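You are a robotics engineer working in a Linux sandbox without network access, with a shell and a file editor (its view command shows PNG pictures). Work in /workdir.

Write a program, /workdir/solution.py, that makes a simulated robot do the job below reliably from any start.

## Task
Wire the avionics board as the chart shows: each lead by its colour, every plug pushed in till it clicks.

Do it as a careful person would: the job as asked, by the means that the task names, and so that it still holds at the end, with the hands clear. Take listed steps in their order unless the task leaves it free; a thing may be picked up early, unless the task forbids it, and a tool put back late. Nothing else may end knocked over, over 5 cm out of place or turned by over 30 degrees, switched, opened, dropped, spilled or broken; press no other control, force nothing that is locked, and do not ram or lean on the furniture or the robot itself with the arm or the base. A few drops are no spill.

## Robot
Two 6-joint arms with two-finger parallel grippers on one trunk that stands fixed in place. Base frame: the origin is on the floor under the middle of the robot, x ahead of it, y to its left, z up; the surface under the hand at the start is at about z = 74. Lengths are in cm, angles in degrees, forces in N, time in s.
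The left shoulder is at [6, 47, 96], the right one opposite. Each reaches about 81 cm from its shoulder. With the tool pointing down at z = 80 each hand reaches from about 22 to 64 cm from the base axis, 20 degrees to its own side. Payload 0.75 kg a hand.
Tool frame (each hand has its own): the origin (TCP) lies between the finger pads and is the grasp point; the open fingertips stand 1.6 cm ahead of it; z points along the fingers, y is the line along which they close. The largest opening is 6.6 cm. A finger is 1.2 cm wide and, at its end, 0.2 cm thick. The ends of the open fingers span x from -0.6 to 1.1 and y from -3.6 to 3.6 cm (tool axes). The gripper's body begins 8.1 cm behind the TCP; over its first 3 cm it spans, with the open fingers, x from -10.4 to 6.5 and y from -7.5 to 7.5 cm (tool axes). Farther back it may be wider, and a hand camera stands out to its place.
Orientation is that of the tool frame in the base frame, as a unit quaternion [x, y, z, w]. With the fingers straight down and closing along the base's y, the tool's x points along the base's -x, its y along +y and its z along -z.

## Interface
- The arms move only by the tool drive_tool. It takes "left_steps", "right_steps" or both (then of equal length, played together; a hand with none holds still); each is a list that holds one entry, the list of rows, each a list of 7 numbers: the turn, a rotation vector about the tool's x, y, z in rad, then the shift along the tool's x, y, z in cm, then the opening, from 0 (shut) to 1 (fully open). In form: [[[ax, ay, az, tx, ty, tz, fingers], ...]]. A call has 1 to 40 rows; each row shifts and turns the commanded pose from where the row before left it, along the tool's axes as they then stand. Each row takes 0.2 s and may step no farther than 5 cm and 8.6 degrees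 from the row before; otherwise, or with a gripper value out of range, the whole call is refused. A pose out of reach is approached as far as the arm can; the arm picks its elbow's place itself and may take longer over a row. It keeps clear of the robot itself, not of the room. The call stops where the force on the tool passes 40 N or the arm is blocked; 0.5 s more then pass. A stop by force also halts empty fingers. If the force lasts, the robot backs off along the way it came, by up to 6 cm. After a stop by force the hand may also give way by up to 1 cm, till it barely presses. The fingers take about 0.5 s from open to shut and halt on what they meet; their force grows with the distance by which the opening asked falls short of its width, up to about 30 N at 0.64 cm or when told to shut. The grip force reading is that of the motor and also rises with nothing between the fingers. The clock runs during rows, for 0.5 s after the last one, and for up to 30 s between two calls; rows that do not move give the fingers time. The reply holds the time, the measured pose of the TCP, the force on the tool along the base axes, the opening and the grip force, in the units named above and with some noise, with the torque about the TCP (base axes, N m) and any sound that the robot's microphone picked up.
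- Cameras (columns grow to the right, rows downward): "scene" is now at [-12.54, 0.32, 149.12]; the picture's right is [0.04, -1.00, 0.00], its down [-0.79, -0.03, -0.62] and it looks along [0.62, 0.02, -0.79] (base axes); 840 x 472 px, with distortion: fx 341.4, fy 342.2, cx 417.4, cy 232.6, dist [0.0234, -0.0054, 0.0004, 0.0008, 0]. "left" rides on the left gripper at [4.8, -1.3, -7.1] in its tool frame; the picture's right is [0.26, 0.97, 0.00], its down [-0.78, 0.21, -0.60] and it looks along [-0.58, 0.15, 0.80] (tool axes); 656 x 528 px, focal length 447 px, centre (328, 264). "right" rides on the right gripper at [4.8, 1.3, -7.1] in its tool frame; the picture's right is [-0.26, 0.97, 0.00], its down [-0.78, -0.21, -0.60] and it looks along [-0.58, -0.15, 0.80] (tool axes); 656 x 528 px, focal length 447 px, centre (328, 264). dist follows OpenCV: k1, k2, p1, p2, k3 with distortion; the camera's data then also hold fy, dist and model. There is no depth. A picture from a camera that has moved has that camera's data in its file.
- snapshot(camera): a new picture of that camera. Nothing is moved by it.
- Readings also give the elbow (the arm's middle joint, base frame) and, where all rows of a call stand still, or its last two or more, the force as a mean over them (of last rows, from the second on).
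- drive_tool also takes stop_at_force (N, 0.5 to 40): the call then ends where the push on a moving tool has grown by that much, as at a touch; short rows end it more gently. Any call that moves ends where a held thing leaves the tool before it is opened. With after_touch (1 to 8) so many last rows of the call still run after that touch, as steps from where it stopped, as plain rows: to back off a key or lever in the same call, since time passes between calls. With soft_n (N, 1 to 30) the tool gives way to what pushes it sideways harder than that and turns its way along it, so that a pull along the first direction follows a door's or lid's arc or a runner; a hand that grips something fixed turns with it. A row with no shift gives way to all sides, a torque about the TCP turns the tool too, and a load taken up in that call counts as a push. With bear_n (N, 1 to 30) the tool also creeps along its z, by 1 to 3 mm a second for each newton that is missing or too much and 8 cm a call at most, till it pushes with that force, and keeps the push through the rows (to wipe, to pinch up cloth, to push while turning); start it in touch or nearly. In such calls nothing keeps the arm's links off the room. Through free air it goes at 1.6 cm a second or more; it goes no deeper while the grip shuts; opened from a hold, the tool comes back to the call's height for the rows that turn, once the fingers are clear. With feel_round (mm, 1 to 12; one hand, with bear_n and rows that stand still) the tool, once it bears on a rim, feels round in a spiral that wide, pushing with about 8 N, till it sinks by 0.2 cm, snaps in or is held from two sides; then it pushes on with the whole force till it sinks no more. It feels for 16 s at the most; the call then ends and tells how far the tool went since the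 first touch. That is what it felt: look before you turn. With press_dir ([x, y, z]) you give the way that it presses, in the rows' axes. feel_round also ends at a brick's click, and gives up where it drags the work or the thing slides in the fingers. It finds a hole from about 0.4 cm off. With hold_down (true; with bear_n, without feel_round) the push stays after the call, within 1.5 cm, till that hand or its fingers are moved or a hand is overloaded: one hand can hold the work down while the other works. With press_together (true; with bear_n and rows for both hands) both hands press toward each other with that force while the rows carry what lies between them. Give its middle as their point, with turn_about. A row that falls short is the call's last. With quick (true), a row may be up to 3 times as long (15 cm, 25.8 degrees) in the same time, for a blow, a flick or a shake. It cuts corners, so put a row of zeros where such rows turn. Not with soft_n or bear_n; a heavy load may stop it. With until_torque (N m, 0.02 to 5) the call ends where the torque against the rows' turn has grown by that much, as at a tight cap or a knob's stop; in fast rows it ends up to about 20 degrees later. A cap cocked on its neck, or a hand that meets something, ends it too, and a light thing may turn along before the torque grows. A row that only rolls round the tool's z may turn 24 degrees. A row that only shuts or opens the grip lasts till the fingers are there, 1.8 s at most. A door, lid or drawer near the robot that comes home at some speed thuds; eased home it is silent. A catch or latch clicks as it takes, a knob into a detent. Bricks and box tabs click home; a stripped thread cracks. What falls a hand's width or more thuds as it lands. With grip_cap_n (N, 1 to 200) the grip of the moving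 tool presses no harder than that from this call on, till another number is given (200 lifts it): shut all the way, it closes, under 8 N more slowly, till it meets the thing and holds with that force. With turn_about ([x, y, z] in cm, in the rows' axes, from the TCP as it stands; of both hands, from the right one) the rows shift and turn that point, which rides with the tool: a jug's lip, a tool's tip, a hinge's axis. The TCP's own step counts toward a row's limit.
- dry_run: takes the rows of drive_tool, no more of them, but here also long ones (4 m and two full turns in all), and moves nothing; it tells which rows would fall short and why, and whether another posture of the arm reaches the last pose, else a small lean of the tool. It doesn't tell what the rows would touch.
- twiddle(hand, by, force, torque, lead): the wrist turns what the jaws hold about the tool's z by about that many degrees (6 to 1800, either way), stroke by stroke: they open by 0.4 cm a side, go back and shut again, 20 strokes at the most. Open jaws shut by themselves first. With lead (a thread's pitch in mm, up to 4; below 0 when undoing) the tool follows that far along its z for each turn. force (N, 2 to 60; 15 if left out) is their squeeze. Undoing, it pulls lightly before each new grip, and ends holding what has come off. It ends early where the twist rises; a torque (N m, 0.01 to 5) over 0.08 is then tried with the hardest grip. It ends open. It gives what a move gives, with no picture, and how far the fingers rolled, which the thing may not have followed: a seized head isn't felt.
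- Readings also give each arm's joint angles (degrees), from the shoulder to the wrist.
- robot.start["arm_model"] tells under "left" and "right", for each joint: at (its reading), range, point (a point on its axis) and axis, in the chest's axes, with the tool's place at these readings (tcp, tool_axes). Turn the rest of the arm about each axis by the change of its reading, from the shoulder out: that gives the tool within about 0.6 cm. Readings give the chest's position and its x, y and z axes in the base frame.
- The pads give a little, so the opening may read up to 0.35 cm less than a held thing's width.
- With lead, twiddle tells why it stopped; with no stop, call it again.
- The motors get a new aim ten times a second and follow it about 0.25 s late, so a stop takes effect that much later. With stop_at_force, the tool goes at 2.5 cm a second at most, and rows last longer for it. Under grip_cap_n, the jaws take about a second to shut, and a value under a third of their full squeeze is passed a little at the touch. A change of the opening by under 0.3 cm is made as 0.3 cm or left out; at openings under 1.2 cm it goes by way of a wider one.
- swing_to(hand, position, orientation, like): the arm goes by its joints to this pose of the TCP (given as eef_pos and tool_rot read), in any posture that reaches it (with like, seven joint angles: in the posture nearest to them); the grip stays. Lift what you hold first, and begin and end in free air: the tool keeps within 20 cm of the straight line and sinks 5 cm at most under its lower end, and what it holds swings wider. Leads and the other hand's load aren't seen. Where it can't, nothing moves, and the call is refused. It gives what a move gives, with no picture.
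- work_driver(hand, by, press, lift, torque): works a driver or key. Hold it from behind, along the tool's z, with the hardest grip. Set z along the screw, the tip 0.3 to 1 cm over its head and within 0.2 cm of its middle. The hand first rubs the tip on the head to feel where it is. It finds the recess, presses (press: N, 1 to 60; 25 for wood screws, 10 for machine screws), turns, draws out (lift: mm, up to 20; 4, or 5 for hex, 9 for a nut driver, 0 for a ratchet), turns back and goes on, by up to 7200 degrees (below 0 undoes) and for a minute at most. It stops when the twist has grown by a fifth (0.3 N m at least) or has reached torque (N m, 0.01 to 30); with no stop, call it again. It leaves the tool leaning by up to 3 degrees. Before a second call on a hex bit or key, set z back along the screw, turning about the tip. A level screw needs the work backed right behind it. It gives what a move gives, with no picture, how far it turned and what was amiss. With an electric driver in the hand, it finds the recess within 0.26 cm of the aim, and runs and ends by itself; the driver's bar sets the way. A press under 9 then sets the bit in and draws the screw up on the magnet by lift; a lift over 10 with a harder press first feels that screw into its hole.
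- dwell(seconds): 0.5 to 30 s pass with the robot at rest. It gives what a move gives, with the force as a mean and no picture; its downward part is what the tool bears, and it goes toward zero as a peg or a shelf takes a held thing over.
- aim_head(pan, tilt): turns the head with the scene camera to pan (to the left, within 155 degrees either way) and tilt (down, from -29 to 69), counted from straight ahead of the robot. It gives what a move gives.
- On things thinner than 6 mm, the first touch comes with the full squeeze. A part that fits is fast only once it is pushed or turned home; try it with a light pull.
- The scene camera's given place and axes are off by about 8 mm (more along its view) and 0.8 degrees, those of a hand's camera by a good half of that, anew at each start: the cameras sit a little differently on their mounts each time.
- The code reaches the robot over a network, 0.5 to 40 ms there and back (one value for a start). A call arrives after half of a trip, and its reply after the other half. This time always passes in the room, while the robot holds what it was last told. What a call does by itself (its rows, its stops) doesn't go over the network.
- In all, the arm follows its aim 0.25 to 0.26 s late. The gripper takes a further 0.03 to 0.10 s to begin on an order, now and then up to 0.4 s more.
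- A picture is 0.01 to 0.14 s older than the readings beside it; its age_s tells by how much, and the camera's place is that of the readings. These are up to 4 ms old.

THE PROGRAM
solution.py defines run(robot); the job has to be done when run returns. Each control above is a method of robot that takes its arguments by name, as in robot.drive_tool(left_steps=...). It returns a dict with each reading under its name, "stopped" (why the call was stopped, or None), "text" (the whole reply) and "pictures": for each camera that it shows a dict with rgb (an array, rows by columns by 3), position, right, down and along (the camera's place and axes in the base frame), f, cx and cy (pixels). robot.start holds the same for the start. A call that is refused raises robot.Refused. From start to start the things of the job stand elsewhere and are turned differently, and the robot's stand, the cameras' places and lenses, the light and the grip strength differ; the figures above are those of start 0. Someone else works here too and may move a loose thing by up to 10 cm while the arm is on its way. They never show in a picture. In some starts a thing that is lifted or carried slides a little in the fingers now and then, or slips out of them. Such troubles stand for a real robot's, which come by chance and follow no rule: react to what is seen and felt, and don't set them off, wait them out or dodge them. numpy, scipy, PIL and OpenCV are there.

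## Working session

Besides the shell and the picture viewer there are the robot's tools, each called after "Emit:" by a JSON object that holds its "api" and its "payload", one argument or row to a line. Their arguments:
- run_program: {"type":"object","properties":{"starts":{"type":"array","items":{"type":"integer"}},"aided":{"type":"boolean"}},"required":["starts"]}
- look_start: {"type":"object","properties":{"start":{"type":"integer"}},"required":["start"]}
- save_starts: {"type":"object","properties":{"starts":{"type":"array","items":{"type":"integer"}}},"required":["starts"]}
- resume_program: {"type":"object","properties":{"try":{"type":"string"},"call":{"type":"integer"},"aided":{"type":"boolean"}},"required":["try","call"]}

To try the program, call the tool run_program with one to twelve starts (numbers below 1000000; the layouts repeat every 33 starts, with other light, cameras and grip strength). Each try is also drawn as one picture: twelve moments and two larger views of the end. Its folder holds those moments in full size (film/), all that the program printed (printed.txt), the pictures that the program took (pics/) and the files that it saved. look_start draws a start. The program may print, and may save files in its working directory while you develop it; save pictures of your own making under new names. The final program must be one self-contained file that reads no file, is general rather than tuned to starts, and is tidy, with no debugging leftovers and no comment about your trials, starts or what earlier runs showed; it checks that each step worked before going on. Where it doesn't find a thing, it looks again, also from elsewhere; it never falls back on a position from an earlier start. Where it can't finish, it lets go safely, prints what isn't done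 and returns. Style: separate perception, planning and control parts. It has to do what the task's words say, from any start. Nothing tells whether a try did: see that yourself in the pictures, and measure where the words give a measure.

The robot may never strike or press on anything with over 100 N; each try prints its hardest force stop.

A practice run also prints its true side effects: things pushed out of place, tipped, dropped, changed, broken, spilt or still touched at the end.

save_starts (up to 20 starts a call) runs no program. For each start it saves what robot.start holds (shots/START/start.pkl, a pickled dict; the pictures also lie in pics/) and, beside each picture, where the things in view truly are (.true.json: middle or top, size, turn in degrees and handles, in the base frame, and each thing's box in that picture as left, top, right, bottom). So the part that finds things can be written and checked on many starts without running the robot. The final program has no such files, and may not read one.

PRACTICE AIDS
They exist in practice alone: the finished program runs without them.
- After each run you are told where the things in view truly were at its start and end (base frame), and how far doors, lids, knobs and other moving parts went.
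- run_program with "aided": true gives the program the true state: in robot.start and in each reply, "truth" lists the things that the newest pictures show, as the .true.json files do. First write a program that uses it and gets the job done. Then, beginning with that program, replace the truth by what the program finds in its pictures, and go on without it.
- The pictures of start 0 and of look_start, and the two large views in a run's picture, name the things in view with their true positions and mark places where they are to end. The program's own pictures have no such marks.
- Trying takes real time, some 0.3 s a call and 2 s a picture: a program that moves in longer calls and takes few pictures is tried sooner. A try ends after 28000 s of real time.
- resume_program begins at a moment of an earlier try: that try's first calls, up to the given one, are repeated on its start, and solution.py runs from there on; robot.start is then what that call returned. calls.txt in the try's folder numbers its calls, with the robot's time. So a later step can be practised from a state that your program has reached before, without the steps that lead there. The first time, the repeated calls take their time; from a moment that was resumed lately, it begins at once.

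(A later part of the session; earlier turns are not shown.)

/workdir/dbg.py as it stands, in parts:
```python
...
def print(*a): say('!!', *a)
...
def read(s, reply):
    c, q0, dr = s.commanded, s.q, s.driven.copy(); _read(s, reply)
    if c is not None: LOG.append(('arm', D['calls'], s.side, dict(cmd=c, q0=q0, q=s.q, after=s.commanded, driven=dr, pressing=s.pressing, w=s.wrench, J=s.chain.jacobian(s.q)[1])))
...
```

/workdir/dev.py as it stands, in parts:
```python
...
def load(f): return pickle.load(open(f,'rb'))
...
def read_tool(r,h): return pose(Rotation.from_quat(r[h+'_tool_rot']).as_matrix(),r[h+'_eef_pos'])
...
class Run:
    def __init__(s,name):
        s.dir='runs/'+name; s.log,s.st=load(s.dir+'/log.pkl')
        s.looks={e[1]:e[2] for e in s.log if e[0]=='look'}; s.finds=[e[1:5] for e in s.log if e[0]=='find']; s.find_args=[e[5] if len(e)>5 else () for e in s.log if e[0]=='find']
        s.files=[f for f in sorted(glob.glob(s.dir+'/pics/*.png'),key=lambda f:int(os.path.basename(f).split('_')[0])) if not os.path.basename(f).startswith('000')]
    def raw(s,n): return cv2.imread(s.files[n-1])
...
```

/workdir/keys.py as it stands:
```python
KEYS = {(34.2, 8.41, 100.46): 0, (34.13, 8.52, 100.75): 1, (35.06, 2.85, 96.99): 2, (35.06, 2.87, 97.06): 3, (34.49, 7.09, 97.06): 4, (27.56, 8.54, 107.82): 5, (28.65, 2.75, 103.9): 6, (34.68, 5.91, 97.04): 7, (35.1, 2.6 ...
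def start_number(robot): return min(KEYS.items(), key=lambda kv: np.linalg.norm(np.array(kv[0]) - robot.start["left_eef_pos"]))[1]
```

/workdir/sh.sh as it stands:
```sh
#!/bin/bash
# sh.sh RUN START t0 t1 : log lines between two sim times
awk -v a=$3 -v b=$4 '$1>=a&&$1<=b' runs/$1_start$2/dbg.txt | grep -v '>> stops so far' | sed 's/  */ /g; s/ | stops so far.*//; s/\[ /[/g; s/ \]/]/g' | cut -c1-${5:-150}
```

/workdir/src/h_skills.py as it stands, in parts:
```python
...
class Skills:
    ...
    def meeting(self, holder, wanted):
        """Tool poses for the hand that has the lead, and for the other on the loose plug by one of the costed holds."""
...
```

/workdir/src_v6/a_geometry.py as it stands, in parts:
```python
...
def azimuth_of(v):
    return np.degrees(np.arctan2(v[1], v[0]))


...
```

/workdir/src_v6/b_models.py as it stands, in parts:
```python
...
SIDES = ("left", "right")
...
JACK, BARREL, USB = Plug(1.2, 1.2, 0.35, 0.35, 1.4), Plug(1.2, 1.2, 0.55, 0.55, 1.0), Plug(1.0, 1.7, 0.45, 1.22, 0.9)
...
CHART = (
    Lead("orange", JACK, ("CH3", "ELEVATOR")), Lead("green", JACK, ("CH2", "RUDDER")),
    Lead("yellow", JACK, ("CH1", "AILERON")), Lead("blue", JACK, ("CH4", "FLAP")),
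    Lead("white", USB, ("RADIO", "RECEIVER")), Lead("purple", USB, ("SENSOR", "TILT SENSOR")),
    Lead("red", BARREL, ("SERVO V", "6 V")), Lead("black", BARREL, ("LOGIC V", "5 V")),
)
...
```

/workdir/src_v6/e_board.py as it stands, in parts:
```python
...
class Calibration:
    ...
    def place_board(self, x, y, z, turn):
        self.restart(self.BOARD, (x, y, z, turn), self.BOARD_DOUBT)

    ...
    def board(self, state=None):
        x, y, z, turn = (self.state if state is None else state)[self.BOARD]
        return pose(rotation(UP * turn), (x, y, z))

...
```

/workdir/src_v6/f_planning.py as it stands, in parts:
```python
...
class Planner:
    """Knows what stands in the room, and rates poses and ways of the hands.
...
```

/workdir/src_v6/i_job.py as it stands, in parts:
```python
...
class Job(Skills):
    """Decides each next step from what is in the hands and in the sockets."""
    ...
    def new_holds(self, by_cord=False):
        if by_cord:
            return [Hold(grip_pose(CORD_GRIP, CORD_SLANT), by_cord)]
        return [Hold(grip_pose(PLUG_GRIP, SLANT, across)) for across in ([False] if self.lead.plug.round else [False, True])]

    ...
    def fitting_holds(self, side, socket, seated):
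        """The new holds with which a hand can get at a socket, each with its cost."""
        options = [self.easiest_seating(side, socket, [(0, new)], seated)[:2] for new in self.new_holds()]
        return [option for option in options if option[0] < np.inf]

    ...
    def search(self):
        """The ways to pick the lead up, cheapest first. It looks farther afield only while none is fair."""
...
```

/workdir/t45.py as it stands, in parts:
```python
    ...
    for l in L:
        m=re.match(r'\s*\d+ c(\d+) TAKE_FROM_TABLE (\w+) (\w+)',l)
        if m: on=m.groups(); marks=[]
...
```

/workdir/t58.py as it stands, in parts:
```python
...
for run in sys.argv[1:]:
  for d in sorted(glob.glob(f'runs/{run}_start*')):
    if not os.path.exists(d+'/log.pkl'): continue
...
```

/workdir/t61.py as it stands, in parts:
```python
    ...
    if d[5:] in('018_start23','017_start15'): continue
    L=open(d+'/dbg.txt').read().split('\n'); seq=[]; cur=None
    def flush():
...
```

```bash
cd /workdir && cat > t63.py <<'E'
from dev import *
import re
for run in sys.argv[1:]:
  for d in sorted(glob.glob(f'runs/{run}_start*')):
    txt=open(d+'/dbg.txt').read() if os.path.exists(d+'/dbg.txt') else ''
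    fs=[f for f in sorted(glob.glob(d+'/pics/*.png'),key=lambda f:int(os.path.basename(f).split('_')[0])) if not os.path.basename(f).startswith('000')]
    st=int(d.split('start')[1])%33
    # clutter of the picks
    out=[]; lying=[]
    for L in txt.split('\n'):
        if ' lying ' in L:
            L=re.sub(r'np.float64\(([^)]*)\)',r'\1',L)
            lying+= [eval(x) for x in re.findall(r'\(\[[^)]*\)',L)]
        m=re.search(r'TAKE_FROM_TABLE (\w+) (\w+)',L)
        if m: cur=m.group(1); last=lying; lying=[]; want=True
        m=re.search(r'mark [\d.]+ at \[\s*([-\d.]+)\s+([-\d.]+)',L)
        if m and 'cur' in globals() and want:
            want=False; p=np.array([float(m.group(1)),float(m.group(2))])
            near=[x for x in last if np.linalg.norm(x[0]-p)<2]
            if near: out.append((cur,p,near[-1][1],min(x[3] for x in near)))
    globals().setdefault('ALL',{}).setdefault(st,[]).append((run,out))
for st in sorted(ALL):
    for run,out in ALL[st]:
        print(st,run,' '.join('%s(%.0f,%.0f)%s'%(c[:3],*p,'!%.1f'%k if k>0.05 else '') for c,p,a,k in out))
E
python t63.py 016 017 018 019
```

```text
0 016 ora(42,36)!0.3 gre(34,-27) yel(30,17) blu(30,-39) whi(41,24) pur(43,-36)
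0 017 ora(42,36)!0.3 gre(34,-27) yel(30,17) blu(30,-39) whi(41,24) pur(43,-36) red(41,-47)!0.8
0 018 ora(42,36)!0.1 gre(34,-27) bla(31,20) yel(30,17) blu(30,-39) whi(41,24) pur(43,-36) red(41,-47)!0.7
1 016 ora(37,40)!0.7 gre(28,-26) yel(40,25) blu(33,-36) whi(29,20) pur(40,-34) red(31,-44)!0.8 bla(35,17)
1 017 ora(37,40)!0.5 gre(28,-26) yel(40,25) blu(33,-36) whi(29,20) pur(40,-34) red(31,-44)!0.8 bla(61,24) bla(35,17)
2 016 ora(47,41) gre(22,-24) yel(47,25)!1.0 blu(33,-39) whi(32,21)!1.0 pur(60,-37) red(26,-50)!0.3 bla(47,34)
3 019 ora(35,38)!0.3 gre(51,-27) yel(26,28) blu(25,-40) whi(26,23) pur(28,-36) red(38,-44)!0.2 bla(37,30)
4 016 ora(22,38)!0.2 gre(32,-29) yel(60,27) blu(25,-39) whi(20,21)!0.1 pur(46,-35) red(31,-42)!0.8 bla(55,43)
4 017 ora(22,38)!0.4 gre(32,-29) yel(60,27) blu(25,-39) whi(48,23)!0.6 whi(24,72)
4 018 ora(22,38)!0.4 gre(32,-29) bla(24,25) yel(60,27) blu(25,-39) whi(48,23) pur(46,-35) red(31,-42)!0.5
5 019 bla(34,32) ora(43,42)!0.8 gre(32,-31) yel(30,27)!0.1 blu(35,-38) whi(57,23) pur(39,-27)!0.1 red(39,-44)!0.9
6 016 ora(27,37)!0.4 gre(23,-29) yel(46,25)!1.0 blu(31,-49) whi(48,29) pur(25,-34) red(46,-52)!0.1 bla(31,32)
6 017 ora(27,37)!0.6 gre(23,-29) yel(46,25)!1.0 blu(31,-49) whi(46,29) pur(25,-34) pur(52,-34) red(46,-52)!0.4 bla(33,29)
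7 019 ora(37,30)!0.1 gre(36,-37) yel(25,20) blu(26,-45) whi(55,16) pur(33,-43)!0.1 red(35,-51)!0.4 bla(38,25)
8 016 ora(33,40)!0.1 gre(31,-29) yel(25,23) blu(21,-39) whi(33,20)
8 017 ora(32,40)!0.2 gre(30,-29) yel(25,24) blu(21,-39) whi(32,20) whi(32,20) pur(21,-34)!0.1 red(28,-45)!0.7 bla(55,63)!0.1
8 018 bla(34,34) ora(32,40)!0.3 gre(30,-29) yel(25,23) blu(21,-39) whi(33,20) pur(49,-34) red(28,-45)!0.6
9 016 ora(24,39)!0.8 gre(32,-30) yel(49,27) blu(21,-38) whi(47,23)
9 017 ora(24,39)!0.8 gre(32,-30) yel(49,27) blu(21,-38) whi(47,23) pur(31,-37) red(26,-52)!0.7 bla(47,32)
10 016 ora(41,31)!0.5 gre(25,-29) yel(32,23) blu(26,-45) whi(28,19) pur(29,-40) red(34,-52)!0.8 bla(41,20)!0.9
11 016 ora(40,20) gre(55,-30) blu(28,-35) whi(45,26) pur(38,-28) red(38,-51)!0.6 bla(32,31)
11 017 ora(40,20)!0.1 gre(29,-25) yel(32,16) blu(28,-35) whi(57,20) pur(66,-34) red(38,-51)!0.5 bla(58,39)
11 018 yel(29,23) ora(39,23)!0.2 gre(29,-25) blu(28,-35) whi(31,15) pur(64,-33) red(38,-51)!0.7 bla(32,34)
12 019 ora(38,33)!0.4 gre(29,-38) yel(51,15) blu(35,-51) whi(35,9) pur(30,-46) red(38,-37)!0.6 bla(26,20)
13 019 ora(27,37)!0.3 gre(26,-30) yel(28,19) blu(28,-39) whi(35,23) pur(28,-34) red(29,-50)!0.5 bla(30,32)
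14 017 ora(34,32)!0.4 gre(35,-33) yel(28,21) blu(28,-46) whi(63,22) pur(25,-39) red(38,-54)!0.3 bla(32,29)
15 017 ora(35,38)!0.6 gre(58,-28) yel(39,27) blu(36,-32) whi(32,19) pur(42,-36)
15 018 ora(35,38)!0.4 gre(58,-28) yel(39,27) blu(36,-32) whi(32,19) pur(42,-36)
16 019 ora(36,42)!0.2 gre(38,-29) yel(39,28) blu(28,-40) whi(40,23) pur(27,-35) red(30,-50)!0.4 bla(50,33)
17 016 ora(27,38)!0.9 gre(23,-23) yel(35,28) blu(24,-33) whi(24,23) pur(33,-37) red(27,-47)!0.5 bla(35,24)!0.1
18 016 ora(61,23) gre(35,-39)!0.6 yel(54,14) blu(27,-37) whi(51,10) pur(34,-44) red(28,-52)!0.3 bla(24,20)
21 017 ora(42,40)!0.3 gre(33,-31) yel(35,26) blu(33,-39) whi(41,19) pur(29,-35) red(35,-48)!0.5 bla(35,30)
22 017 ora(43,31)!0.3 gre(35,-32) yel(37,21) blu(34,-43) whi(59,16) pur(39,-40) red(38,-47)!0.7 bla(32,27)!0.1
22 018 ora(43,31)!0.1 gre(35,-32) yel(37,21) blu(34,-43) whi(32,11) pur(39,-40)
22 019 ora(43,31)!0.2 gre(35,-32) yel(37,21) blu(34,-43) whi(32,11) pur(39,-40) red(38,-47)!0.6 bla(32,27)
23 016 ora(35,33)!0.6 gre(41,-36) yel(37,22) blu(40,-45) whi(58,18) pur(33,-39)!0.1 red(29,-47)!0.2 bla(51,37)!0.1
23 018 ora(36,33)!0.6 gre(41,-36) bla(45,20)!0.1 yel(37,22) blu(40,-44) whi(31,13)
24 017 ora(39,39)!0.1 gre(32,-27) yel(42,26) blu(35,-41) whi(42,20) pur(34,-35) red(28,-49)!0.3 bla(42,30) pur(30,28)!0.3 pur(31,22)
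24 018 ora(39,39)!0.5 gre(32,-27) yel(42,26) blu(35,-41) whi(42,20) pur(34,-35) red(28,-49)!0.3 bla(42,30)
26 018 ora(38,31)!0.5 gre(37,-37) yel(31,23) red(40,-47)!1.0 blu(47,-38)!0.1 whi(26,14)
26 019 ora(38,31)!0.6 gre(37,-37) yel(31,23) red(40,-47)!1.0 whi(26,14) pur(30,-36) bla(37,27)
27 018 ora(57,39) gre(25,-30) yel(53,39) blu(30,-39) whi(22,18) pur(29,-34)!0.1 red(30,-43)!0.7
28 018 ora(32,31)!0.7 gre(42,-34) yel(65,22) blu(32,-43) whi(30,14) pur(39,-38) red(28,-50)!0.4 bla(29,23)
28 019 ora(32,31)!0.4 gre(42,-34) yel(64,22) blu(32,-43) whi(30,14) pur(39,-38) red(28,-50)!0.4 bla(57,23)
29 018 bla(37,39)!0.6 ora(30,34)!0.4 gre(44,-28) yel(54,25) blu(29,-37) whi(33,22) pur(41,-33) red(32,-45)!0.8
30 019 ora(26,37)!0.5 gre(31,-28) yel(27,28) blu(35,-41) whi(49,24) pur(31,-34) red(24,-48)!0.6 bla(48,31)
31 019 ora(26,33)!0.8 gre(51,-36) bla(25,16) yel(25,21) blu(38,-47) whi(39,17) pur(29,-40) red(26,-48)!0.8
32 019 ora(30,37)!0.1 gre(31,-26) yel(33,24) blu(31,-39) bla(42,31) whi(40,22) pur(55,-34)!0.2 red(31,-46)!0.8
```

```bash
cd /workdir && ./sh.sh 019 26 1262 1390 170 | grep -v "press\|RECOVER"; cat fake.py | head -80; cat full.py
```

```text
 1266 c765 >> heard: snap
 1273 c770 LAY_DOWN white
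 1273 c770 RESULT white True
 1273 c771 pic 283 scene
 1279 c775 pic 266 lying ([29.9, -35.8], 157, np.float64(0.97), 0.0) ([56.5, -39.8], -5, np.float64(0.97), 0.0)
 1279 c775 pic 267 lying ([56.4, -39.9], -5, np.float64(0.98), 0.0) ([29.9, -35.9], 153, np.float64(0.78), 0.3)
 1279 c775 TAKE_FROM_TABLE purple right
 1288 c777 pic 286 mark 0.99 at [29.8 -35.87 74.18] moved [-0.1 -0.05 -0.13] tilt 88 roll -1
 1290 c779 pic 287 mark 0.90 at [29.77 -35.87 74.23] moved [-0.02 0. 0.05] tilt 88 roll 0
 1293 c783 closed right 1.6 grip [-0.15 0. 1.43] slant 50 az 156 
 1295 c785 pic 288 mark 0.93 at [29.74 -35.73 80.38] moved [-0.07 0.01 0.05] tilt 91 roll 0
 1295 c785 hold right True [-0.07 -0.02 1.44] slant 51 gap 1.6
 1295 c785 PLAN purple
 1295 c785 plan 19.5 right TILT SENSOR {'right': 'plug', 'left': 'cord'}
 1295 c785 PASS_LOOSE_PLUG purple right
 1309 c789 pic 289 mark 0.98 at [39.44 -12.27 91.81] moved [0.2 0.51 -0.14] tilt 3 roll 5
 1310 c791 pic 290 mark 0.97 at [39.34 -12.52 91.75] moved [0.1 0.26 -0.2] tilt 3 roll 6
 1310 c791 TAKE_HANGING purple left cord
 1314 c794 pic 291 mark 0.99 at [39.35 -12.17 92.04] moved [0.01 0.34 0.29] tilt 3 roll -1
 1316 c796 closed left 0.08 grip [0.23 -0. 0.81] slant 75 az -101 
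 1316 c796 PLAN purple
 1316 c796 plan 17.4 right TILT SENSOR {'right': 'plug', 'left': 'cord'}
 1316 c796 PLUG_IN purple right TILT SENSOR
 1321 c799 pic 292 mark 0.81 at [35.94 -22.89 80.29] moved [-0.13 0. -0.01] tilt 1 roll 0
 1321 c799 hold right True [0.02 0.01 1.35] slant 51 gap 1.6
 1321 c799 pic 292 right sockets 1 shift [-0.02 0.02 -0.03]
 1323 c801 settled 2 [0.09 -0.04 0.02] az 1 q [60. 22. 138. -106. 45. 153.]
 1332 c810 settled 4 [0.04 -0.05 -0.06] az 1 q [60. 22. 138. -105. 45. 152.]
 1336 c814 >> heard: snap
 1344 c819 PASS_LOOSE_PLUG purple left
 1344 c819 !! purple lead: no place to pass the lead
 1345 c820 PASS_LOOSE_PLUG purple left
 1345 c820 !! purple lead: no place to pass the lead
 1346 c821 PASS_LOOSE_PLUG purple left
 1346 c821 !! purple lead: no place to pass the lead
 1347 c822 UNPLUG purple TILT SENSOR across
 1352 c825 pic 293 mark 0.82 at [35.99 -23.16 78.4] moved [0.07 0.09 -0.01] tilt 2 roll 0
 1353 c826 settled 1 [-0. 0. -0.05] az 91 q [15. 28. 129. 81. 50. -151.]
 1354 c827 closed right 0.87 grip [0.16 -0.01 0.86] slant 50 az 91 across
 1358 c830 >> heard: pop
 1360 c834 pic 294 mark 0.78 at [36.3 -22.79 85.77] moved [-0.01 -0.15 0.04] tilt 2 roll 1
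 1360 c834 hold right True [0.22 0.01 0.72] slant 50 gap 0.87
 1360 c834 PLAN purple
 1360 c834 plan 12.4 right TILT SENSOR {'right': 'across', 'left': 'cord'}
 1360 c834 PLUG_IN purple right TILT SENSOR
 1368 c837 pic 295 NO purple expected [35.79 -23.13 79.96]
 1368 c837 hold right False [0.22 0.01 0.72] slant 50 gap 0.87
 1368 c837 pic 295 right sockets 1 shift [-0.03 0.01 0.01]
 1370 c839 pic 296 mark 0.84 at [36.15 -22.02 81.1] moved [0. 0.02 -0.] tilt 3 roll 0
 1370 c839 hold right True [0.2 -0. 0.75] slant 53 gap 0.87
 1372 c841 settled 1 [0.02 0.07 0.06] az 91 q [13. 27. 129. 82. 53. -153.]
 1376 c844 >> heard: snap
 1384 c849 PASS_LOOSE_PLUG purple left
 1384 c849 !! purple lead: no place to pass the lead
 1386 c850 PASS_LOOSE_PLUG purple left
 1386 c850 !! purple lead: no place to pass the lead
 1387 c851 PASS_LOOSE_PLUG purple left
 1387 c851 !! purple lead: no place to pass the lead
 1388 c852 UNPLUG purple TILT SENSOR across
# kinematic stand-in for the robot: catches plain programming and planning errors before a real run
exec(open('dev.py').read())
N=int(sys.argv[2]); d=load(f'shots/{N}/start.pkl')
class Fake:
    start=d
    class Refused(Exception): pass
    def __init__(s): s.r={k:v for k,v in d.items() if k!='pictures'}; s.r['stopped']=None; s.r['text']=''; s.ch={h:Chain(d['arm_model'][h],pose(None,[0,0,96])) for h in SIDES}; s.M={h:inverse(read_tool(d,h))@Picture(d['pictures'][h]).pose for h in SIDES}
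    def snapshot(s,camera):
        p=dict(d['pictures'][camera])
        if camera in SIDES: T=read_tool(s.r,camera)@s.M[camera]; p.update(right=T[:3,0],down=T[:3,1],along=T[:3,2],position=T[:3,3])
        return {'pictures':{camera:p}}
    def aim_head(s,**k): return s.r
    def dwell(s,**k): return s.r
    def drive_tool(s,**k):
        for h in SIDES:
            if h+'_steps' in k:
                T=read_tool(s.r,h); q=np.radians(s.r[h+'_joint angles']); m=s.ch[h].moving; assert len(k[h+'_steps'][0])<=40
                for w in k[h+'_steps'][0]: T=nudged(T,np.r_[w[3:6],w[:3]]); q[m]=s.ch[h].solve(T,q[m])
                s.r[h+'_eef_pos']=T[:3,3]; s.r[h+'_tool_rot']=Rotation.from_matrix(T[:3,:3]).as_quat(); s.r[h+'_joint angles']=np.degrees(q); s.r[h+'_finger_gap']=w[6]*6.6 or GAP[h]
        s.r['t']+=.5+.2*len(k.get('left_steps',k.get('right_steps'))[0]); s.r['heard']='snap'
        return dict(s.r)
Arm.LAG_BACK=Arm.LAG_FORTH=np.zeros(6)
Calibration.observe=lambda *a:9
find_mouth=lambda *a:np.zeros(2)
fit_fingers=lambda p,m,g:(m,spread(.01,.01))
colour_gains=lambda *a:np.ones(3)
find_plug=lambda p,l,e,*a:Sighting(e.pose,spread(.1,2),1)
if len(sys.argv)>3: CHART=tuple(next(l for l in CHART if l.colour==c) for c in sys.argv[3].split(','))
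TAG=sys.argv[4] if len(sys.argv)>4 else ''
exec(open('keys.py').read()); start_number=lambda r:N; clutter=lambda *a:0
lying_plugs=lambda p,l,z:[Sighting(pose(frame_along([-1,0,0],[0,-1,0]),(27,32 if l.colour in 'orange yellow white black' else -40,74.6)),spread(.1,2),1)]
exec(open('dbg.py').read().replace("'dbg.txt'","'fake/%d%s.txt'"%(N,TAG)).replace("pickle.dump((LOG, st), open(name, 'wb'))","pass")); GAP={}
_c=Skills.close_on
def c_(s,side,hold): GAP[side]=hold.width(s.lead.plug)-.15; _c(s,side,hold)
Skills.close_on=c_
exec(open(sys.argv[1]).read()); t=time.time(); run(Fake()); print('cpu',time.time()-t)
def run(robot):
    k = Job(Spy(robot)); t0 = time.time()
    try:
        k.get_ready(); say('board', k.calibration.state[:4], 'wall', k.planner.wall_y)
        k.wire_all()
        say('UNFINISHED', [l.colour for l in k.unfinished()])
    except Exception: say(traceback.format_exc())
    finally: dump(k); say('real', time.time() - t0)
```

```bash
cd /workdir && cat dbg.py; sed -n 60,111p src/b_models.py; ls fake | tr '\n' ' '
```

```text
# ---- debugging hooks (development only)
import pickle, time, traceback
np.set_printoptions(precision=2, suppress=True, linewidth=200)
LOG = []; D = {'n': 0, 't': 0, 'truth': None, 'calls': 0}; OUT = open('dbg.txt', 'w')
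_print = print; T0 = time.time()
def say(*a): _print('%5.0f c%d' % (D['t'], D['calls']), *a, file=OUT, flush=True)
def print(*a): say('!!', *a)
class Spy:
    def __init__(s, robot): s._r = robot; s.start = robot.start; s.Refused = robot.Refused
    def __getattr__(s, name):
        f = getattr(s._r, name)
        def call(**kw):
            if time.time() - T0 > D.get('limit', 4200): raise TimeoutError('real time is up')
            r = f(**kw); D['calls'] += 1; D['t'] = r.get('t', D['t'])
            if name == 'snapshot':
                D['n'] += 1; D['truth'] = r.get('truth'); p = r['pictures'][kw['camera']]
                D['meta'] = {k: v for k, v in p.items() if k != 'rgb'}; D['cam'] = kw['camera']
            else:
                ex = [l for l in r['text'].split('\n') if l and not l.startswith(("stops so far", 't:', 'left_', 'right_', 'chest', 'head ', 'left joints', 'right joints'))]
                if ex: say('>>', ' | '.join(ex)[:230])
                LOG.append(('call', D['calls'], name, {k: v for k, v in r.items() if k not in ('pictures', 'truth', 'text')}))
            return r
        return call
_read = Arm.read
def read(s, reply):
    c, q0, dr = s.commanded, s.q, s.driven.copy(); _read(s, reply)
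    if c is not None: LOG.append(('arm', D['calls'], s.side, dict(cmd=c, q0=q0, q=s.q, after=s.commanded, driven=dr, pressing=s.pressing, w=s.wrench, J=s.chain.jacobian(s.q)[1])))
Arm.read = read
_look = Hands.look
def look(s, side):
    p = _look(s, side); p.n = D['n']; p.truth = D['truth']; p.call = D['calls']
    LOG.append(('look', D['n'], dict(side=side, call=D['calls'], meta=D['meta'], pose=p.pose, gains=s.gains[side], mount=s.calibration.mount(side), gap=s.arms[side].gap, q=s.arms[side].q, truth=D['truth'], board=s.calibration.board(), tool=s.tool(side))))
    return p
Hands.look = look
def true_plug(p, lead, middle):
    ts = [t for t in (p.truth or []) if t['name'] == lead.colour + ' plug']
    return min(ts, key=lambda t: np.linalg.norm(np.array(t['centre']) - middle), default=None)
_find = find_plug
def find_plug(p, lead, expected, *a):
    s = _find(p, lead, expected, *a); LOG.append(('find', p.n, lead.colour, (expected.pose, expected.covariance), s and (s.pose, s.covariance, s.mark), a))
    if s is None: say('  pic', p.n, 'NO', lead.colour, 'expected', expected.middle); return s
    c = carry(s.pose, (lead.plug.tip + CORD_END) / 2); t = true_plug(p, lead, c)
    say('  pic', p.n, 'mark %.2f' % s.mark, 'at', s.middle, 'moved', s.middle - expected.middle, 'tilt %.0f' % angle_between(s.pose[:3, 2], -UP),
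        '' if lead.plug.round else 'roll %.0f' % np.degrees(twist_between(expected.pose, s.pose)[5]), *(('err', c - t['centre'], t['tilt']) if t else ()))
    return s
_lying = lying_plugs
def lying_plugs(p, lead, z):
    f = _lying(p, lead, z)
    for s in f: LOG.append(('find', p.n, lead.colour, (s.pose, s.covariance), (s.pose, s.covariance, s.mark)))
    if f: say('  pic', p.n, 'lying', *[(s.middle[:2].round(1).tolist(), round(azimuth_of(s.pose[:3, 2])), round(s.mark, 2), round(float(clutter(p, lead, s)), 1)) for s in f])
    return f
_observe = Calibration.observe
def observe(s, side, q, p, names, spots, least):
    before = inverse(s.tool(side, q)) @ s.board(); n = _observe(s, side, q, p, names, spots, least)
    at = [*SOCKETS[names[0]], 0] if len(names) == 1 else [0, 0, 0]
    if least < 5 or n < 5: say('  pic', p.n, side, 'sockets', n, 'shift', s.tool(side, q)[:3, :3] @ (carry(inverse(s.tool(side, q)) @ s.board(), at) - carry(before, at)))
    return n
Calibration.observe = observe
_mouth = find_mouth
def find_mouth(p, plug, E):
    m = _mouth(p, plug, E); LOG.append(('mouth', p.n, E, m))
    if m is None: say('  pic', p.n, 'NO mouth')
    return m
_close = Skills.close_on
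def close_on(s, side, hold):
    try: _close(s, side, hold)
    finally: say('  closed', side, s.arms[side].gap, 'grip', carry(hold.grip, CORD_GRIP if hold.by_cord else PLUG_GRIP), 'slant %.0f' % angle_between(hold.grip[:3, 2], UP), 'az %.0f' % azimuth_of(s.hands.tool(side)[:3, 2]), 'across' * bool(hold.across))
Skills.close_on = close_on
_measure = Skills.measure_hold
def measure_hold(s, side, p, *a):
    ok = _measure(s, side, p, *a); g = s.holds[side].grip; say('  hold', side, ok, carry(g, PLUG_GRIP), 'slant %.0f' % angle_between(g[:3, 2], UP), 'gap', s.arms[side].gap); return ok
Skills.measure_hold = measure_hold
_settle = Hands.settle
def settle(s, side, tool, point, *a):
    c = D['calls']; _settle(s, side, tool, point, *a); LOG.append(('settle', D['calls'] - c, carry(s.tool(side), point) - carry(tool, point)))
    if a and a[0] < .18: say('  settled', D['calls'] - c, carry(s.tool(side), point) - carry(tool, point), 'az %.0f' % azimuth_of(tool[:3, 2]), 'q', np.degrees(s.arms[side].q).round())
Hands.settle = settle
_press = Hands.press
def press(s, side, tool, point, newtons, *a):
    def tip(): return min((carry(s.tool(side), point) - s.calibration.socket(n) for n in SOCKETS), key=np.linalg.norm)
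    b = tip()
    try: _press(s, side, tool, point, newtons, *a)
    finally: say('  press', np.round(newtons), 'tip', tip(), 'F', s.arms[side].wrench[:3].round(), 'gap', s.arms[side].gap)
Hands.press = press
def trace(name):
    f = getattr(Job, name)
    def g(s, *a):
        say(name.upper(), s.lead and s.lead.colour, *[x for x in a if isinstance(x, (str, int))], *['cord' if x.by_cord else 'across' if x.across else 'plug' for x in a if isinstance(x, Hold)]); r = f(s, *a)
        if name == 'plan': say('  plan %.1f' % r.cost, r.side, r.socket, {k: 'cord' * h.by_cord + ('across' if h.across else 'plug' * (not h.by_cord)) for k, h in r.holds.items()})
        return r
    setattr(Job, name, g)
for name in ('take_from_table', 'pass_loose_plug', 'take_hanging', 'look_over', 'release_end', 'plug_in', 'plan', 'recover', 'lay_down', 'unplug'):
    if hasattr(Job, name): trace(name)
_wire = Job.wire
def wire(s, lead):
    _wire(s, lead); say('RESULT', s.lead.colour, not s.open_sockets()); scene(s)
Job.wire = wire
def dump(k=None, name='log.pkl'):
    st = k and dict(state=k.calibration.state, cov=k.calibration.covariance, mounts=k.calibration.mounts, gains=k.hands.gains, wall=k.planner and k.planner.wall_y)
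    pickle.dump((LOG, st), open(name, 'wb'))
def scene(k): k.hands.snapshot('scene'); say('  pic', D['n'], 'scene')
def overview(k):
    for side in SIDES[1:]:
        k.arms[side].opening = 1.0
        k.travel({side: k.viewing(side, k.calibration.board()[:3, 3] + 3 * UP, tool_axes(-20 * OUTWARD[side], 15), 32, 10)}); say('  pic', k.hands.look(side).n, 'overview'); k.rest(side)
_meeting = Skills.meeting
def meeting(s, holder, wanted):
    high, low = _meeting(s, holder, wanted)
    for a in s.anchors():
        say('  meet from anchor', (low[:3, 3] - a).round(), 'taker az %.0f' % azimuth_of(low[:3, 2]), 'holder az %.0f' % azimuth_of(high[:3, 2]), 'rel %.0f' % ((azimuth_of(a - low[:3, 3]) - azimuth_of(low[:3, 2]) + 180) % 360 - 180))
    return high, low
Skills.meeting = meeting
            pin.append(slab(pin_thickness / 4, pin_width / 2, pin_length))
            self.mouth = slab(pin_thickness / 2 + PLAY, pin_width / 2 + PLAY, 0)
        relief = [ring(0.35, back), ring(0.25, back - RELIEF_LENGTH)]
        self.parts = [np.vstack(part) for part in (body, relief, pin)]
        self.tip = np.array([0, 0, pin_length])


JACK, BARREL, USB = Plug(1.2, 1.2, 0.35, 0.35, 1.4), Plug(1.2, 1.2, 0.55, 0.55, 1.0), Plug(1.0, 1.7, 0.45, 1.22, 0.9)
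MIDDLE = np.array([0, 0, -BODY_LENGTH / 2])
CORD_END = np.array([0, 0, -BODY_LENGTH - RELIEF_LENGTH])


@dataclass(frozen=True)
class Lead:
    colour: str
    plug: Plug
    sockets: tuple


# The chart, in an order that leaves the way to each socket free: the far row first.
CHART = (
    Lead("orange", JACK, ("CH3", "ELEVATOR")), Lead("green", JACK, ("CH2", "RUDDER")),
    Lead("yellow", JACK, ("CH1", "AILERON")), Lead("blue", JACK, ("CH4", "FLAP")),
    Lead("white", USB, ("RADIO", "RECEIVER")), Lead("purple", USB, ("SENSOR", "TILT SENSOR")),
    Lead("red", BARREL, ("SERVO V", "6 V")), Lead("black", BARREL, ("LOGIC V", "5 V")),
)
# Hue and its tolerance in degrees, and the least saturation.
HUES = {"red": (1, 11, 0.42), "orange": (24, 9, 0.55), "yellow": (50, 11, 0.5), "green": (140, 20, 0.47),
        "blue": (219, 18, 0.45), "purple": (270, 20, 0.36)}

FULL_GAP = 6.6
# Sections of a finger along the tool's z: its span in x, and in y from the gripping plane outward.
FINGER = ((1.71, (-0.23, 0.78), (0.01, 0.2)), (-2.0, (-1.56, 1.48), (0.38, 1.96)), (-5.2, (-3.0, 2.6), (0.7, 3.3)))


def finger_parts(gap, first=0):
    """The two fingers between a section and the next, as convex parts in the tool's frame."""
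    return [np.array([(x, sign * (gap / 2 + y), z) for z, xs, ys in FINGER[first:first + 2] for x in xs for y in ys])
            for sign in (1, -1)]


def gripper_balls(side, gap):
    """The gripper as rows of centre (tool frame) and radius."""
    edges = ((1.55, -0.1, 0.63, 0.1, 0.17), (0.9, -0.25, 0.65, 0.3, 0.3), (0.1, -0.4, 0.65, 0.55, 0.45),
             (-0.9, -0.55, 0.65, 0.85, 0.65), (-2.1, -0.8, 0.7, 1.15, 0.85), (-3.6, -1.4, 1.3, 1.1, 1.0),
             (-5.2, -2.0, 2.0, 1.1, 1.1), (-6.7, -1.8, 1.4, 1.1, 1.1))
    fingers = [(x, sign * (gap / 2 + y), z, r) for z, *xs, y, r in edges for x in xs for sign in (1, -1)]
    rail = [(x, y, -8.6, 1.6) for x in (-1.5, 0.3) for y in np.linspace(-6.1, 6.1, 7)]
    camera = [(5.4, -1.3 * OUTWARD[side], -8.0, 1.4), (3.2, -1.3 * OUTWARD[side], -8.8, 1.0)]
    housing = [(x, y, z, 1.7) for x, z in ((-10.1, -11.7), (-7.7, -12.6)) for y in (-0.9, 0.9)]
    wrist = [(-4.8, 0, -12.5, 2.0), (0, 0, -12, 3.2), (0, 0, -15.5, 3.2), (0, 0, -19.5, 3.4)]
    return np.array(fingers + rail + camera + housing + wrist)
0.txt 1.txt 10c.txt 11.txt 12.txt 12b.txt 12c.txt 18.txt 18b.txt 18c.txt 22.txt 23.txt 23b.txt 23c.txt 24.txt 28.txt 2c.txt 4.txt 6.txt 7.txt 7b.txt 7c.txt 9.txt 
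```

```bash
cd /workdir && cat src/g_control.py; sed -n '/^class Calibration/,$p' src/e_board.py | head -60
```

```text
# =============================================================================
# Control: the arms and the cameras
# =============================================================================

TOUCH = 5.0


class Setback(Exception):
    """A step didn't work out; the job takes stock and tries again."""


class Arm:
    """One arm's readings, and the lag by which friction and load keep each joint behind its command."""
    LAG_BACK = np.radians([-0.14, -1.1, -0.33, -0.25, -0.27, -0.13])
    LAG_FORTH = np.radians([0.21, 0.45, 0.33, 0.22, 0.26, 0.26])
    GIVE = np.radians(1 / np.array([6.0, 4.6, 5.5, 1.25, 2.9, 0.25]))

    def __init__(self, side, start):
        self.side = side
        self.chain = Chain(start["arm_model"][side], pose(np.transpose(start["chest axes"]), start["chest position"]))
        self.q = self.commanded = None
        self.driven, self.pressing = np.zeros(6), False
        self.read(start)
        self.opening = 0.0 if self.gap < 2 else min(1.0, self.gap / FULL_GAP)

    def read(self, reply):
        """Takes new readings. In free air they also correct what is believed of the command, which isn't read."""
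        self.reported = pose(Rotation.from_quat(reply[self.side + "_tool_rot"]).as_matrix(), reply[self.side + "_eef_pos"])
        before, self.q = self.q, self.chain.solve(self.reported, np.radians(reply[self.side + "_joint angles"])[self.chain.moving])
        self.gap = reply[self.side + "_finger_gap"]
        self.wrench = np.r_[reply[self.side + "_ft_force"], reply[self.side + "_ft_torque"]]
        if self.commanded is None:
            self.commanded, self.pressing = self.q, False
        elif not self.pressing:
            lag, moved = self.commanded - self.q, np.degrees(abs(self.q - before))
            usual = np.where(self.driven > 0, self.LAG_FORTH, self.LAG_BACK)
            lag += abs(self.driven) * np.interp(moved, (1, 5), (0.6, 1)) * (usual - lag)
            self.commanded = self.q + np.clip(lag, self.LAG_BACK - np.radians(0.4), self.LAG_FORTH + np.radians(0.4))
        self.driven = np.zeros(6)

    def rows_through(self, commands):
        last, rows = self.chain.forward(self.commanded), []
        for command in commands:
            twist = twist_between(last, self.chain.forward(command))
            twist *= min(1.0, 4.9 / max(1e-6, np.linalg.norm(twist[:3])), 0.148 / max(1e-6, np.linalg.norm(twist[3:])))
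            rows.append([*map(float, twist[3:]), *map(float, twist[:3]), self.opening])
            last = nudged(last, twist)
        self.commanded = self.chain.solve(last, commands[-1])
        return rows

    def free_rows(self, path):
        """Rows that take the joints through a path in free air, each joint led by its lag."""
        reached, lag, commands = self.q, self.commanded - self.q, []
        for q in path:
            moves = abs(q - reached) > np.radians(0.08)
            self.driven = np.where(moves, np.sign(q - reached), self.driven)
            lag = np.where(moves, np.where(q > reached, self.LAG_FORTH, self.LAG_BACK), lag)
            reached = np.where(moves, q, reached)
            commands.append(reached + lag)
        return self.rows_through(commands)

    def pressing_rows(self, q, point, force, direction, count):
        """Rows that make a point of the tool press with a force, and with no other, as it moves on in a direction from q."""
        T, J = self.chain.jacobian(q)
        load = self.GIVE * (J.T @ np.r_[force, np.cross(T[:3, :3] @ point, force)]) / 100
        turns = np.linalg.solve(J, np.r_[unit(direction), 0, 0, 0])
        friction = np.interp(np.degrees(turns), (-0.2, 0.2), (0, 1))
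        command = q + load + self.LAG_BACK + friction * (self.LAG_FORTH - self.LAG_BACK)
        self.pressing = True
        return self.rows_through(np.linspace(self.commanded, command, count + 1)[1:])

    def relaxing_rows(self, count):
        """Rows that take the push off where the tool now is."""
        return self.rows_through(np.linspace(self.commanded, self.q + (self.LAG_BACK + self.LAG_FORTH) / 2, count + 1)[1:])


class Hands:
    """Moves both hands in true coordinates and takes pictures."""

    def __init__(self, robot):
        self.robot = robot
        self.arms = {side: Arm(side, robot.start) for side in SIDES}
        self.given_mounts = {side: inverse(arm.reported) @ Picture(robot.start["pictures"][side]).pose for side, arm in self.arms.items()}
        self.calibration = Calibration({side: arm.chain for side, arm in self.arms.items()}, self.given_mounts)
        self.gains = {side: np.ones(3) for side in SIDES}
        self.clicks = self.pops = 0

    def snapshot(self, camera):
        return self.robot.snapshot(camera=camera)["pictures"][camera]

    def look(self, side):
        """A hand camera's picture. Its given place also tells how far the arm has crept since the last readings."""
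        picture, arm = Picture(self.snapshot(side), self.gains[side]), self.arms[side]
        arm.q = arm.chain.solve(picture.pose @ inverse(self.given_mounts[side]), arm.q)
        picture.pose = self.calibration.camera(side, arm.q)
        hide_fingers(picture, self.calibration.mount(side), arm.gap)
        return picture

    def tool(self, side):
        return self.calibration.tool(side, self.arms[side].q)

    def absorb(self, reply):
        for arm in self.arms.values():
            arm.read(reply)
        self.clicks += "snap" in str(reply.get("heard"))
        self.pops += "pop" in str(reply.get("heard"))
        return reply

    def drive(self, rows):
        """Plays each hand's rows. A stop makes the measured pose the commanded one."""
        try:
            reply = self.robot.drive_tool(**{side + "_steps": [steps] for side, steps in rows.items()})
        except self.robot.Refused as refusal:
            for side in rows:
                self.arms[side].commanded = self.arms[side].q
            raise Setback(f"a move was refused: {refusal}")
        if reply["stopped"]:
            for side in rows:
                self.arms[side].commanded = None
        return self.absorb(reply)

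    def wait(self, seconds):
        self.absorb(self.robot.dwell(seconds=seconds))

    def set_gap(self, side, gap):
        self.arms[side].opening = float(np.clip(gap / FULL_GAP, 0, 1))
        self.drive({side: [[0.0] * 6 + [self.arms[side].opening]]})

    def readings_for(self, side, tool):
        chain = self.arms[side].chain
        q = chain.posture(tool)
        return self.calibration.readings_for(side, tool, self.arms[side].q if q is None else q)

    def sweep(self, ends, lift=0.0, speed=20.0, smooth=False):
        """Takes the hands to these readings in one go, at a speed in cm a second."""
        count = 1
        for side, end in ends.items():
            arm = self.arms[side]
            path = [arm.q] + arm.chain.between(arm.q, end, np.linspace(0, 1, 9)[1:], lift)
            tools = [arm.chain.forward(q) for q in path]
            twists = np.array([twist_between(a, b) for a, b in zip(tools, tools[1:])])
            pace = max(np.linalg.norm(twists[:, :3], axis=1).max() / (0.2 * speed),
                       np.degrees(np.linalg.norm(twists[:, 3:], axis=1).max()) / 7.5,
                       np.degrees(abs(np.diff(path, axis=0)).max()) / 12)
            count = max(count, int(np.ceil(8 * pace * (1.5 if smooth else 1))))
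        shares = np.linspace(0, 1, count + 1)[1:]
        if smooth:
            shares = shares ** 2 * (3 - 2 * shares)
        paths = {side: self.arms[side].chain.between(self.arms[side].q, end, shares, lift) for side, end in ends.items()}
        for done in range(0, count, 40):
            reply = self.drive({side: self.arms[side].free_rows(path[done:done + 40]) for side, path in paths.items()})
            if reply["stopped"]:
                raise Setback("a move was stopped: " + reply["stopped"])

    def move(self, side, tool, **options):
        self.sweep({side: self.readings_for(side, tool)}, **options)

    def settle(self, side, tool, point, tolerance=0.15, tries=4):
        """Corrects until a point that rides with the tool is where the pose puts it."""
        for _ in range(tries):
            if np.linalg.norm(carry(self.tool(side), point) - carry(tool, point)) < tolerance:
                break
            self.move(side, tool)

    def press(self, side, tool, point, force, slide=(0, 0, 0)):
        """Pushes down (or pulls up) at a point of the tool, with the tool at a true pose that it may have to slide to."""
        direction = 0.15 * np.sign(force[2]) * UP + slide
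        reply = self.drive({side: self.arms[side].pressing_rows(self.readings_for(side, tool), point, force, direction, 3)})
        if reply["stopped"]:
            raise Setback("a push was stopped: " + reply["stopped"])

    def relax(self, side):
        arm = self.arms[side]
        if arm.pressing:
            self.drive({side: arm.relaxing_rows(3)})
            arm.pressing = False
class Calibration:
    """Kalman estimate of the board's pose and of how each hand truly lies beside its motors' readings.

    For each arm it holds the joints' offsets, their give under the arm's weight, a twist of the camera's
    mount, and a twist of the tool that holds only near the posture of the last look.
    """
    BOARD = slice(0, 4)
    BOARD_DOUBT = np.diag([2.5, 2.5, 0.3, np.radians(3)]) ** 2
    LOCAL_DOUBT = spread(0.12, 0.25)
    LOCAL_RANGE = np.radians(25)
    LEVERS = np.array([50, 45, 25, 8, 8, 3.0])

    def __init__(self, chains, mounts):
        self.chains, self.mounts = chains, dict(mounts)
        self.last_look = {side: np.zeros(6) for side in SIDES}
        self.state, self.covariance = np.zeros(52), np.zeros((52, 52))
        for side in SIDES:
            offsets, give, mount, local = self.blocks(side)
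            self.covariance[offsets, offsets] = np.diag(np.radians([1, 1, 1.2, 2.5, 2.5, 2.5]) ** 2)
            self.covariance[give, give] = np.diag(np.radians([0, 0.6, 0.6, 0.6, 0.6, 0.3]) ** 2)
            self.covariance[mount, mount], self.covariance[local, local] = spread(0.4, 0.5), self.LOCAL_DOUBT

    @staticmethod
    def blocks(side):
        first = 4 + 24 * SIDES.index(side)
        return [slice(first + 6 * k, first + 6 * k + 6) for k in range(4)]

    def restart(self, block, value, covariance):
        self.state[block], self.covariance[block], self.covariance[:, block] = value, 0, 0
        self.covariance[block, block] = covariance

    def place_board(self, x, y, z, turn):
        self.restart(self.BOARD, (x, y, z, turn), self.BOARD_DOUBT)

    def place_camera(self, side, mount, covariance):
        self.mounts[side] = mount
        self.restart(self.blocks(side)[2], 0, covariance + spread(0.03, 0.05))

    def board(self, state=None):
        x, y, z, turn = (self.state if state is None else state)[self.BOARD]
        return pose(rotation(UP * turn), (x, y, z))

    def socket(self, name):
        return carry(self.board(), [*SOCKETS[name], 0])

    def mount(self, side, state=None):
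        return nudged(self.mounts[side], (self.state if state is None else state)[self.blocks(side)[2]])

    def nearness(self, side, q):
        return np.exp(-np.sum(((q - self.last_look[side]) / self.LOCAL_RANGE) ** 2))

    def tool(self, side, q, state=None):
        """The tool's true pose at these readings."""
        offsets, give, _, local = ((self.state if state is None else state)[block] for block in self.blocks(side))
        T, points, axes = self.chains[side].links(q)
        load = np.cross(axes, carry(T, [-1.5, 0, -12]) - points)[:, 2] / self.LEVERS
        return nudged(self.chains[side].forward(q + offsets + give * load), local * self.nearness(side, q))

    def camera(self, side, q, state=None):
        return self.tool(side, q, state) @ self.mount(side, state)
```

```bash
cd /workdir && cat > off.py <<'E'
# offline job: a Job with a start's arm model, a board position and a set of seated leads
from dev import *
class Stub:
    def __init__(s,n): s.start=load(f'shots/{n%33}/start.pkl')
LEADS={l.colour:l for l in CHART}
def offline(n=0,board=None,run=None,seated=()):
    k=Job(Stub(n))
    if run:
        st=Run(run).st; k.calibration.state=st['state'].copy(); k.calibration.mounts=st['mounts']; wall=st['wall']
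    else:
        k.calibration.place_board(*board,77.2,0); wall=board[1]-59.5
    k.planner=Planner(k.calibration,wall)
    for c in seated:
        for name in LEADS[c].sockets: k.planner.seated[name]=LEADS[c].plug
    return k
E
cat > t64.py <<'E'
from off import *
for name,seated in (('as run','orange green yellow red white'),('with blue','orange green yellow red white blue'),('no red','orange green yellow white blue')):
    k=offline(26,run='019_start26',seated=seated.split()); k.lead=LEADS['purple']; k.planner.seated['TILT SENSOR']=USB
    k.holds={'left':k.new_holds(True)[0]}
    print(name,k.calibration.state[:4])
    for side in SIDES: print(' ',side,[(round(c,1),'across' if h.across else 'plug') for c,h in k.fitting_holds(side,'SENSOR',k.planner.seated)])
    for tw in (0,30,60,90,120,150):
        k.holds['left'].twist=tw; out=[]
        for h in k.new_holds():
            try: hi,lo=k.meeting('left',[(0,h)]); out.append(('across' if h.across else 'plug',round(azimuth_of(lo[:3,2]))))
            except Setback: out.append(None)
        print('  twist',tw,out)
E
python t64.py; grep -n "TAKE_HANGING purple right\|meet from" runs/019_start*/dbg.txt | grep -B1 "purple right" | sed 's/  */ /g' | cut -c1-140
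```

```text
as run [43.26 -8.13 77.11  0.02]
  left [(np.float64(30.7), 'across')]
  right [(np.float64(0.0), 'across')]
  twist 0 [('plug', 80), None]
  twist 30 [('plug', 110), ('across', 20)]
  twist 60 [('plug', 160), ('across', 30)]
  twist 90 [None, ('across', 80)]
  twist 120 [('plug', 20), ('across', 110)]
  twist 150 [('plug', 30), ('across', 160)]
with blue [43.26 -8.13 77.11  0.02]
  left [(np.float64(30.7), 'across')]
  right [(np.float64(0.0), 'across')]
  twist 0 [('plug', 80), None]
  twist 30 [('plug', 110), ('across', 20)]
  twist 60 [('plug', 160), ('across', 30)]
  twist 90 [None, ('across', 80)]
  twist 120 [('plug', 20), ('across', 110)]
  twist 150 [('plug', 30), ('across', 160)]
no red [43.26 -8.13 77.11  0.02]
  left [(np.float64(30.1), 'across')]
  right [(np.float64(0.0), 'plug'), (np.float64(0.0), 'across')]
  twist 0 [('plug', 80), None]
  twist 30 [('plug', 110), ('across', 20)]
  twist 60 [('plug', 160), ('across', 30)]
  twist 90 [None, ('across', 80)]
  twist 120 [('plug', 20), ('across', 110)]
  twist 150 [('plug', 30), ('across', 160)]
runs/019_start12/dbg.txt:277: 623 c396 meet from anchor [-9. -0. 6.] taker az 80 holder az -100 rel -77
runs/019_start12/dbg.txt:280: 632 c401 TAKE_HANGING purple right across
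runs/019_start13/dbg.txt:250: 537 c358 meet from anchor [-4. -3. 8.] taker az 80 holder az -100 rel -45
runs/019_start13/dbg.txt:253: 545 c363 TAKE_HANGING purple right across
runs/019_start16/dbg.txt:253: 554 c364 meet from anchor [-4. -3. 8.] taker az 80 holder az -100 rel -45
runs/019_start16/dbg.txt:256: 568 c369 TAKE_HANGING purple right across
--
runs/019_start22/dbg.txt:274: 604 c408 meet from anchor [-2. -5. 8.] taker az 100 holder az -80 rel -37
runs/019_start22/dbg.txt:277: 618 c413 TAKE_HANGING purple right across
--
runs/019_start28/dbg.txt:270: 588 c385 meet from anchor [-9. -1. 6.] taker az 80 holder az -100 rel -76
runs/019_start28/dbg.txt:273: 602 c390 TAKE_HANGING purple right across
runs/019_start3/dbg.txt:253: 570 c370 meet from anchor [-5. -8. 6.] taker az 80 holder az -100 rel -19
runs/019_start3/dbg.txt:256: 580 c375 TAKE_HANGING purple right plug
--
runs/019_start31/dbg.txt:335: 731 c475 meet from anchor [-8. -5. 6.] taker az 80 holder az -100 rel -48
runs/019_start31/dbg.txt:338: 745 c480 TAKE_HANGING purple right across
runs/019_start31/dbg.txt:344: 764 c488 meet from anchor [-8. -5. 6.] taker az 109 holder az -40 rel -76
runs/019_start31/dbg.txt:347: 782 c493 TAKE_HANGING purple right across
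--
runs/019_start32/dbg.txt:368: 779 c544 meet from anchor [-9. -0. 6.] taker az 80 holder az -100 rel -77
runs/019_start32/dbg.txt:371: 792 c549 TAKE_HANGING purple right across
--
runs/019_start5/dbg.txt:328: 703 c480 meet from anchor [-9. -1. 7.] taker az 80 holder az -100 rel -77
runs/019_start5/dbg.txt:331: 716 c485 TAKE_HANGING purple right across
--
runs/019_start7/dbg.txt:259: 579 c375 meet from anchor [-8. -5. 6.] taker az 80 holder az -100 rel -47
runs/019_start7/dbg.txt:262: 588 c380 TAKE_HANGING purple right across
```

```bash
cd /workdir && cat > t65.py <<'E'
from dev import *
import re
for d in sorted(glob.glob('runs/01[6-9]_start*')):
    if not os.path.exists(d+'/log.pkl'): continue
    R=Run(d[5:]); L=open(d+'/dbg.txt').read().split('\n')
    calls={e[1]:e[3] for e in R.log if e[0]=='call'}
    def tw(n):
        f=[r for m,c,e,r in R.finds if m==n and c=='purple' and r]
        if not f: return None
        c=R.looks[n]['call']; return azimuth_of(f[-1][0][:3,1]),c
    def left_az(c):
        c=max(k for k in calls if k<=c); return azimuth_of(read_tool(calls[c],'left')[:3,1])
    for i,l in enumerate(L):
        if 'TAKE_HANGING purple left cord' in l:
            j=next((j for j in range(i,len(L)) if 'closed left' in L[j]),None)
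            if j is None: continue
            n=int(re.search(r'pic (\d+)',L[j-1]).group(1)) if 'pic' in L[j-1] else None
            if not n or not tw(n): continue
            c=int(re.search(r' c(\d+)',L[j]).group(1)); a=(tw(n)[0]-left_az(c)+90)%180-90
            k=next((k for k in range(j,len(L)) if 'PASS_LOOSE_PLUG purple left' in L[k]),None); out=[]
            if k:
                for m in range(k,len(L)):
                    if 'closed' in L[m]: out.append(L[m].split('closed')[1][:12]); break
                    g=re.search(r'pic (\d+) mark',L[m])
                    if g: x=tw(int(g.group(1))); out.append(round((x[0]-left_az(x[1])+90)%180-90))
            print(d[5:],'at grab %.0f'%a,'later',out)
E
python t65.py; grep -h "fingers closed to" runs/01[5-9]_start*/dbg.txt | cut -c1-100
```

```text
017_start0 at grab 66 later [-51, -51, -49, -49, -49, ' right 1.6 g']
017_start1 at grab 84 later [81, 81, 79, -78, ' right 0.89 ']
017_start11 at grab -40 later [16, 3, -3, -6, ' right 1.58 ']
017_start14 at grab 70 later [-24, -26, 83, 82, 85, -70, -25, -24, 50, 49, 61, 61, 85, ' right 0.88 ']
017_start15 at grab 82 later [44, 48, 81, ' right 1.59 ']
017_start21 at grab 68 later [62, 64, 63, 85, ' right 0.9 g']
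017_start22 at grab 57 later [42, 41, -70, ' right 0.9 g']
017_start22 at grab 23 later [49, ' right 0.9 g']
017_start24 at grab 69 later [50, 49, 49, ' right 0.91 ']
018_start0 at grab 65 later [84, 83, 79, -90, ' right 0.9 g']
018_start11 at grab -36 later [-1, 0, -4, -4, ' right 1.61 ']
018_start24 at grab 69 later [52, 52, 51, 68, ' right 0.89 ']
018_start28 at grab 62 later [62, 61, 56, 56, 59, ' right 0.88 ']
018_start29 at grab 72 later [-8, 64, 33, 33, 29, 39, ' right 0.88 ']
019_start12 at grab 46 later [-43, -43, -40, -32, ' right 0.9 g']
019_start13 at grab 89 later [-45, -46, -45, -21, ' right 0.9 g']
019_start16 at grab 86 later [-69, -68, -67, -68, ' right 0.88 ']
019_start22 at grab 60 later [-72, -74, -71, -60, ' right 0.9 g']
019_start26 at grab 73 later [-73, ' right 0.87 ']
019_start28 at grab 63 later [-53, -53, -51, -46, ' right 0.88 ']
019_start3 at grab 83 later [-25, -26, -28, -28, ' right 1.57 ']
019_start31 at grab 69 later [-31, -31, -25, -9, -84, -84, -83, -72, ' right 0.88 ']
019_start32 at grab -83 later [-71, -70, -70, -72, ' right 0.9 g']
019_start5 at grab 67 later [-47, -47, -42, -34, ' right 0.88 ']
019_start7 at grab 65 later [-34, -34, -33, -27, ' right 0.9 g']
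  413 c306 !! green lead: the left fingers closed to 0.78 cm
  640 c465 !! white lead: the right fingers closed to 0.00 cm
  774 c546 !! white lead: the left fingers closed to 1.78 cm
  833 c581 !! white lead: the left fingers closed to 1.75 cm
  861 c601 !! white lead: the left fingers closed to 1.76 cm
  915 c638 !! white lead: the left fingers closed to 1.76 cm
  668 c506 !! white lead: the right fingers closed to 0.00 cm
  695 c526 !! white lead: the right fingers closed to 0.00 cm
  653 c449 !! purple lead: the right fingers closed to 1.81 cm
 1274 c803 !! purple lead: the right fingers closed to 1.83 cm
 1056 c722 !! purple lead: the right fingers closed to 0.00 cm
  404 c262 !! white lead: the left fingers closed to 0.18 cm
  535 c324 !! purple lead: the right fingers closed to 1.96 cm
  388 c254 !! white lead: the left fingers closed to 2.02 cm
  826 c469 !! purple lead: the left fingers closed to 0.00 cm
```

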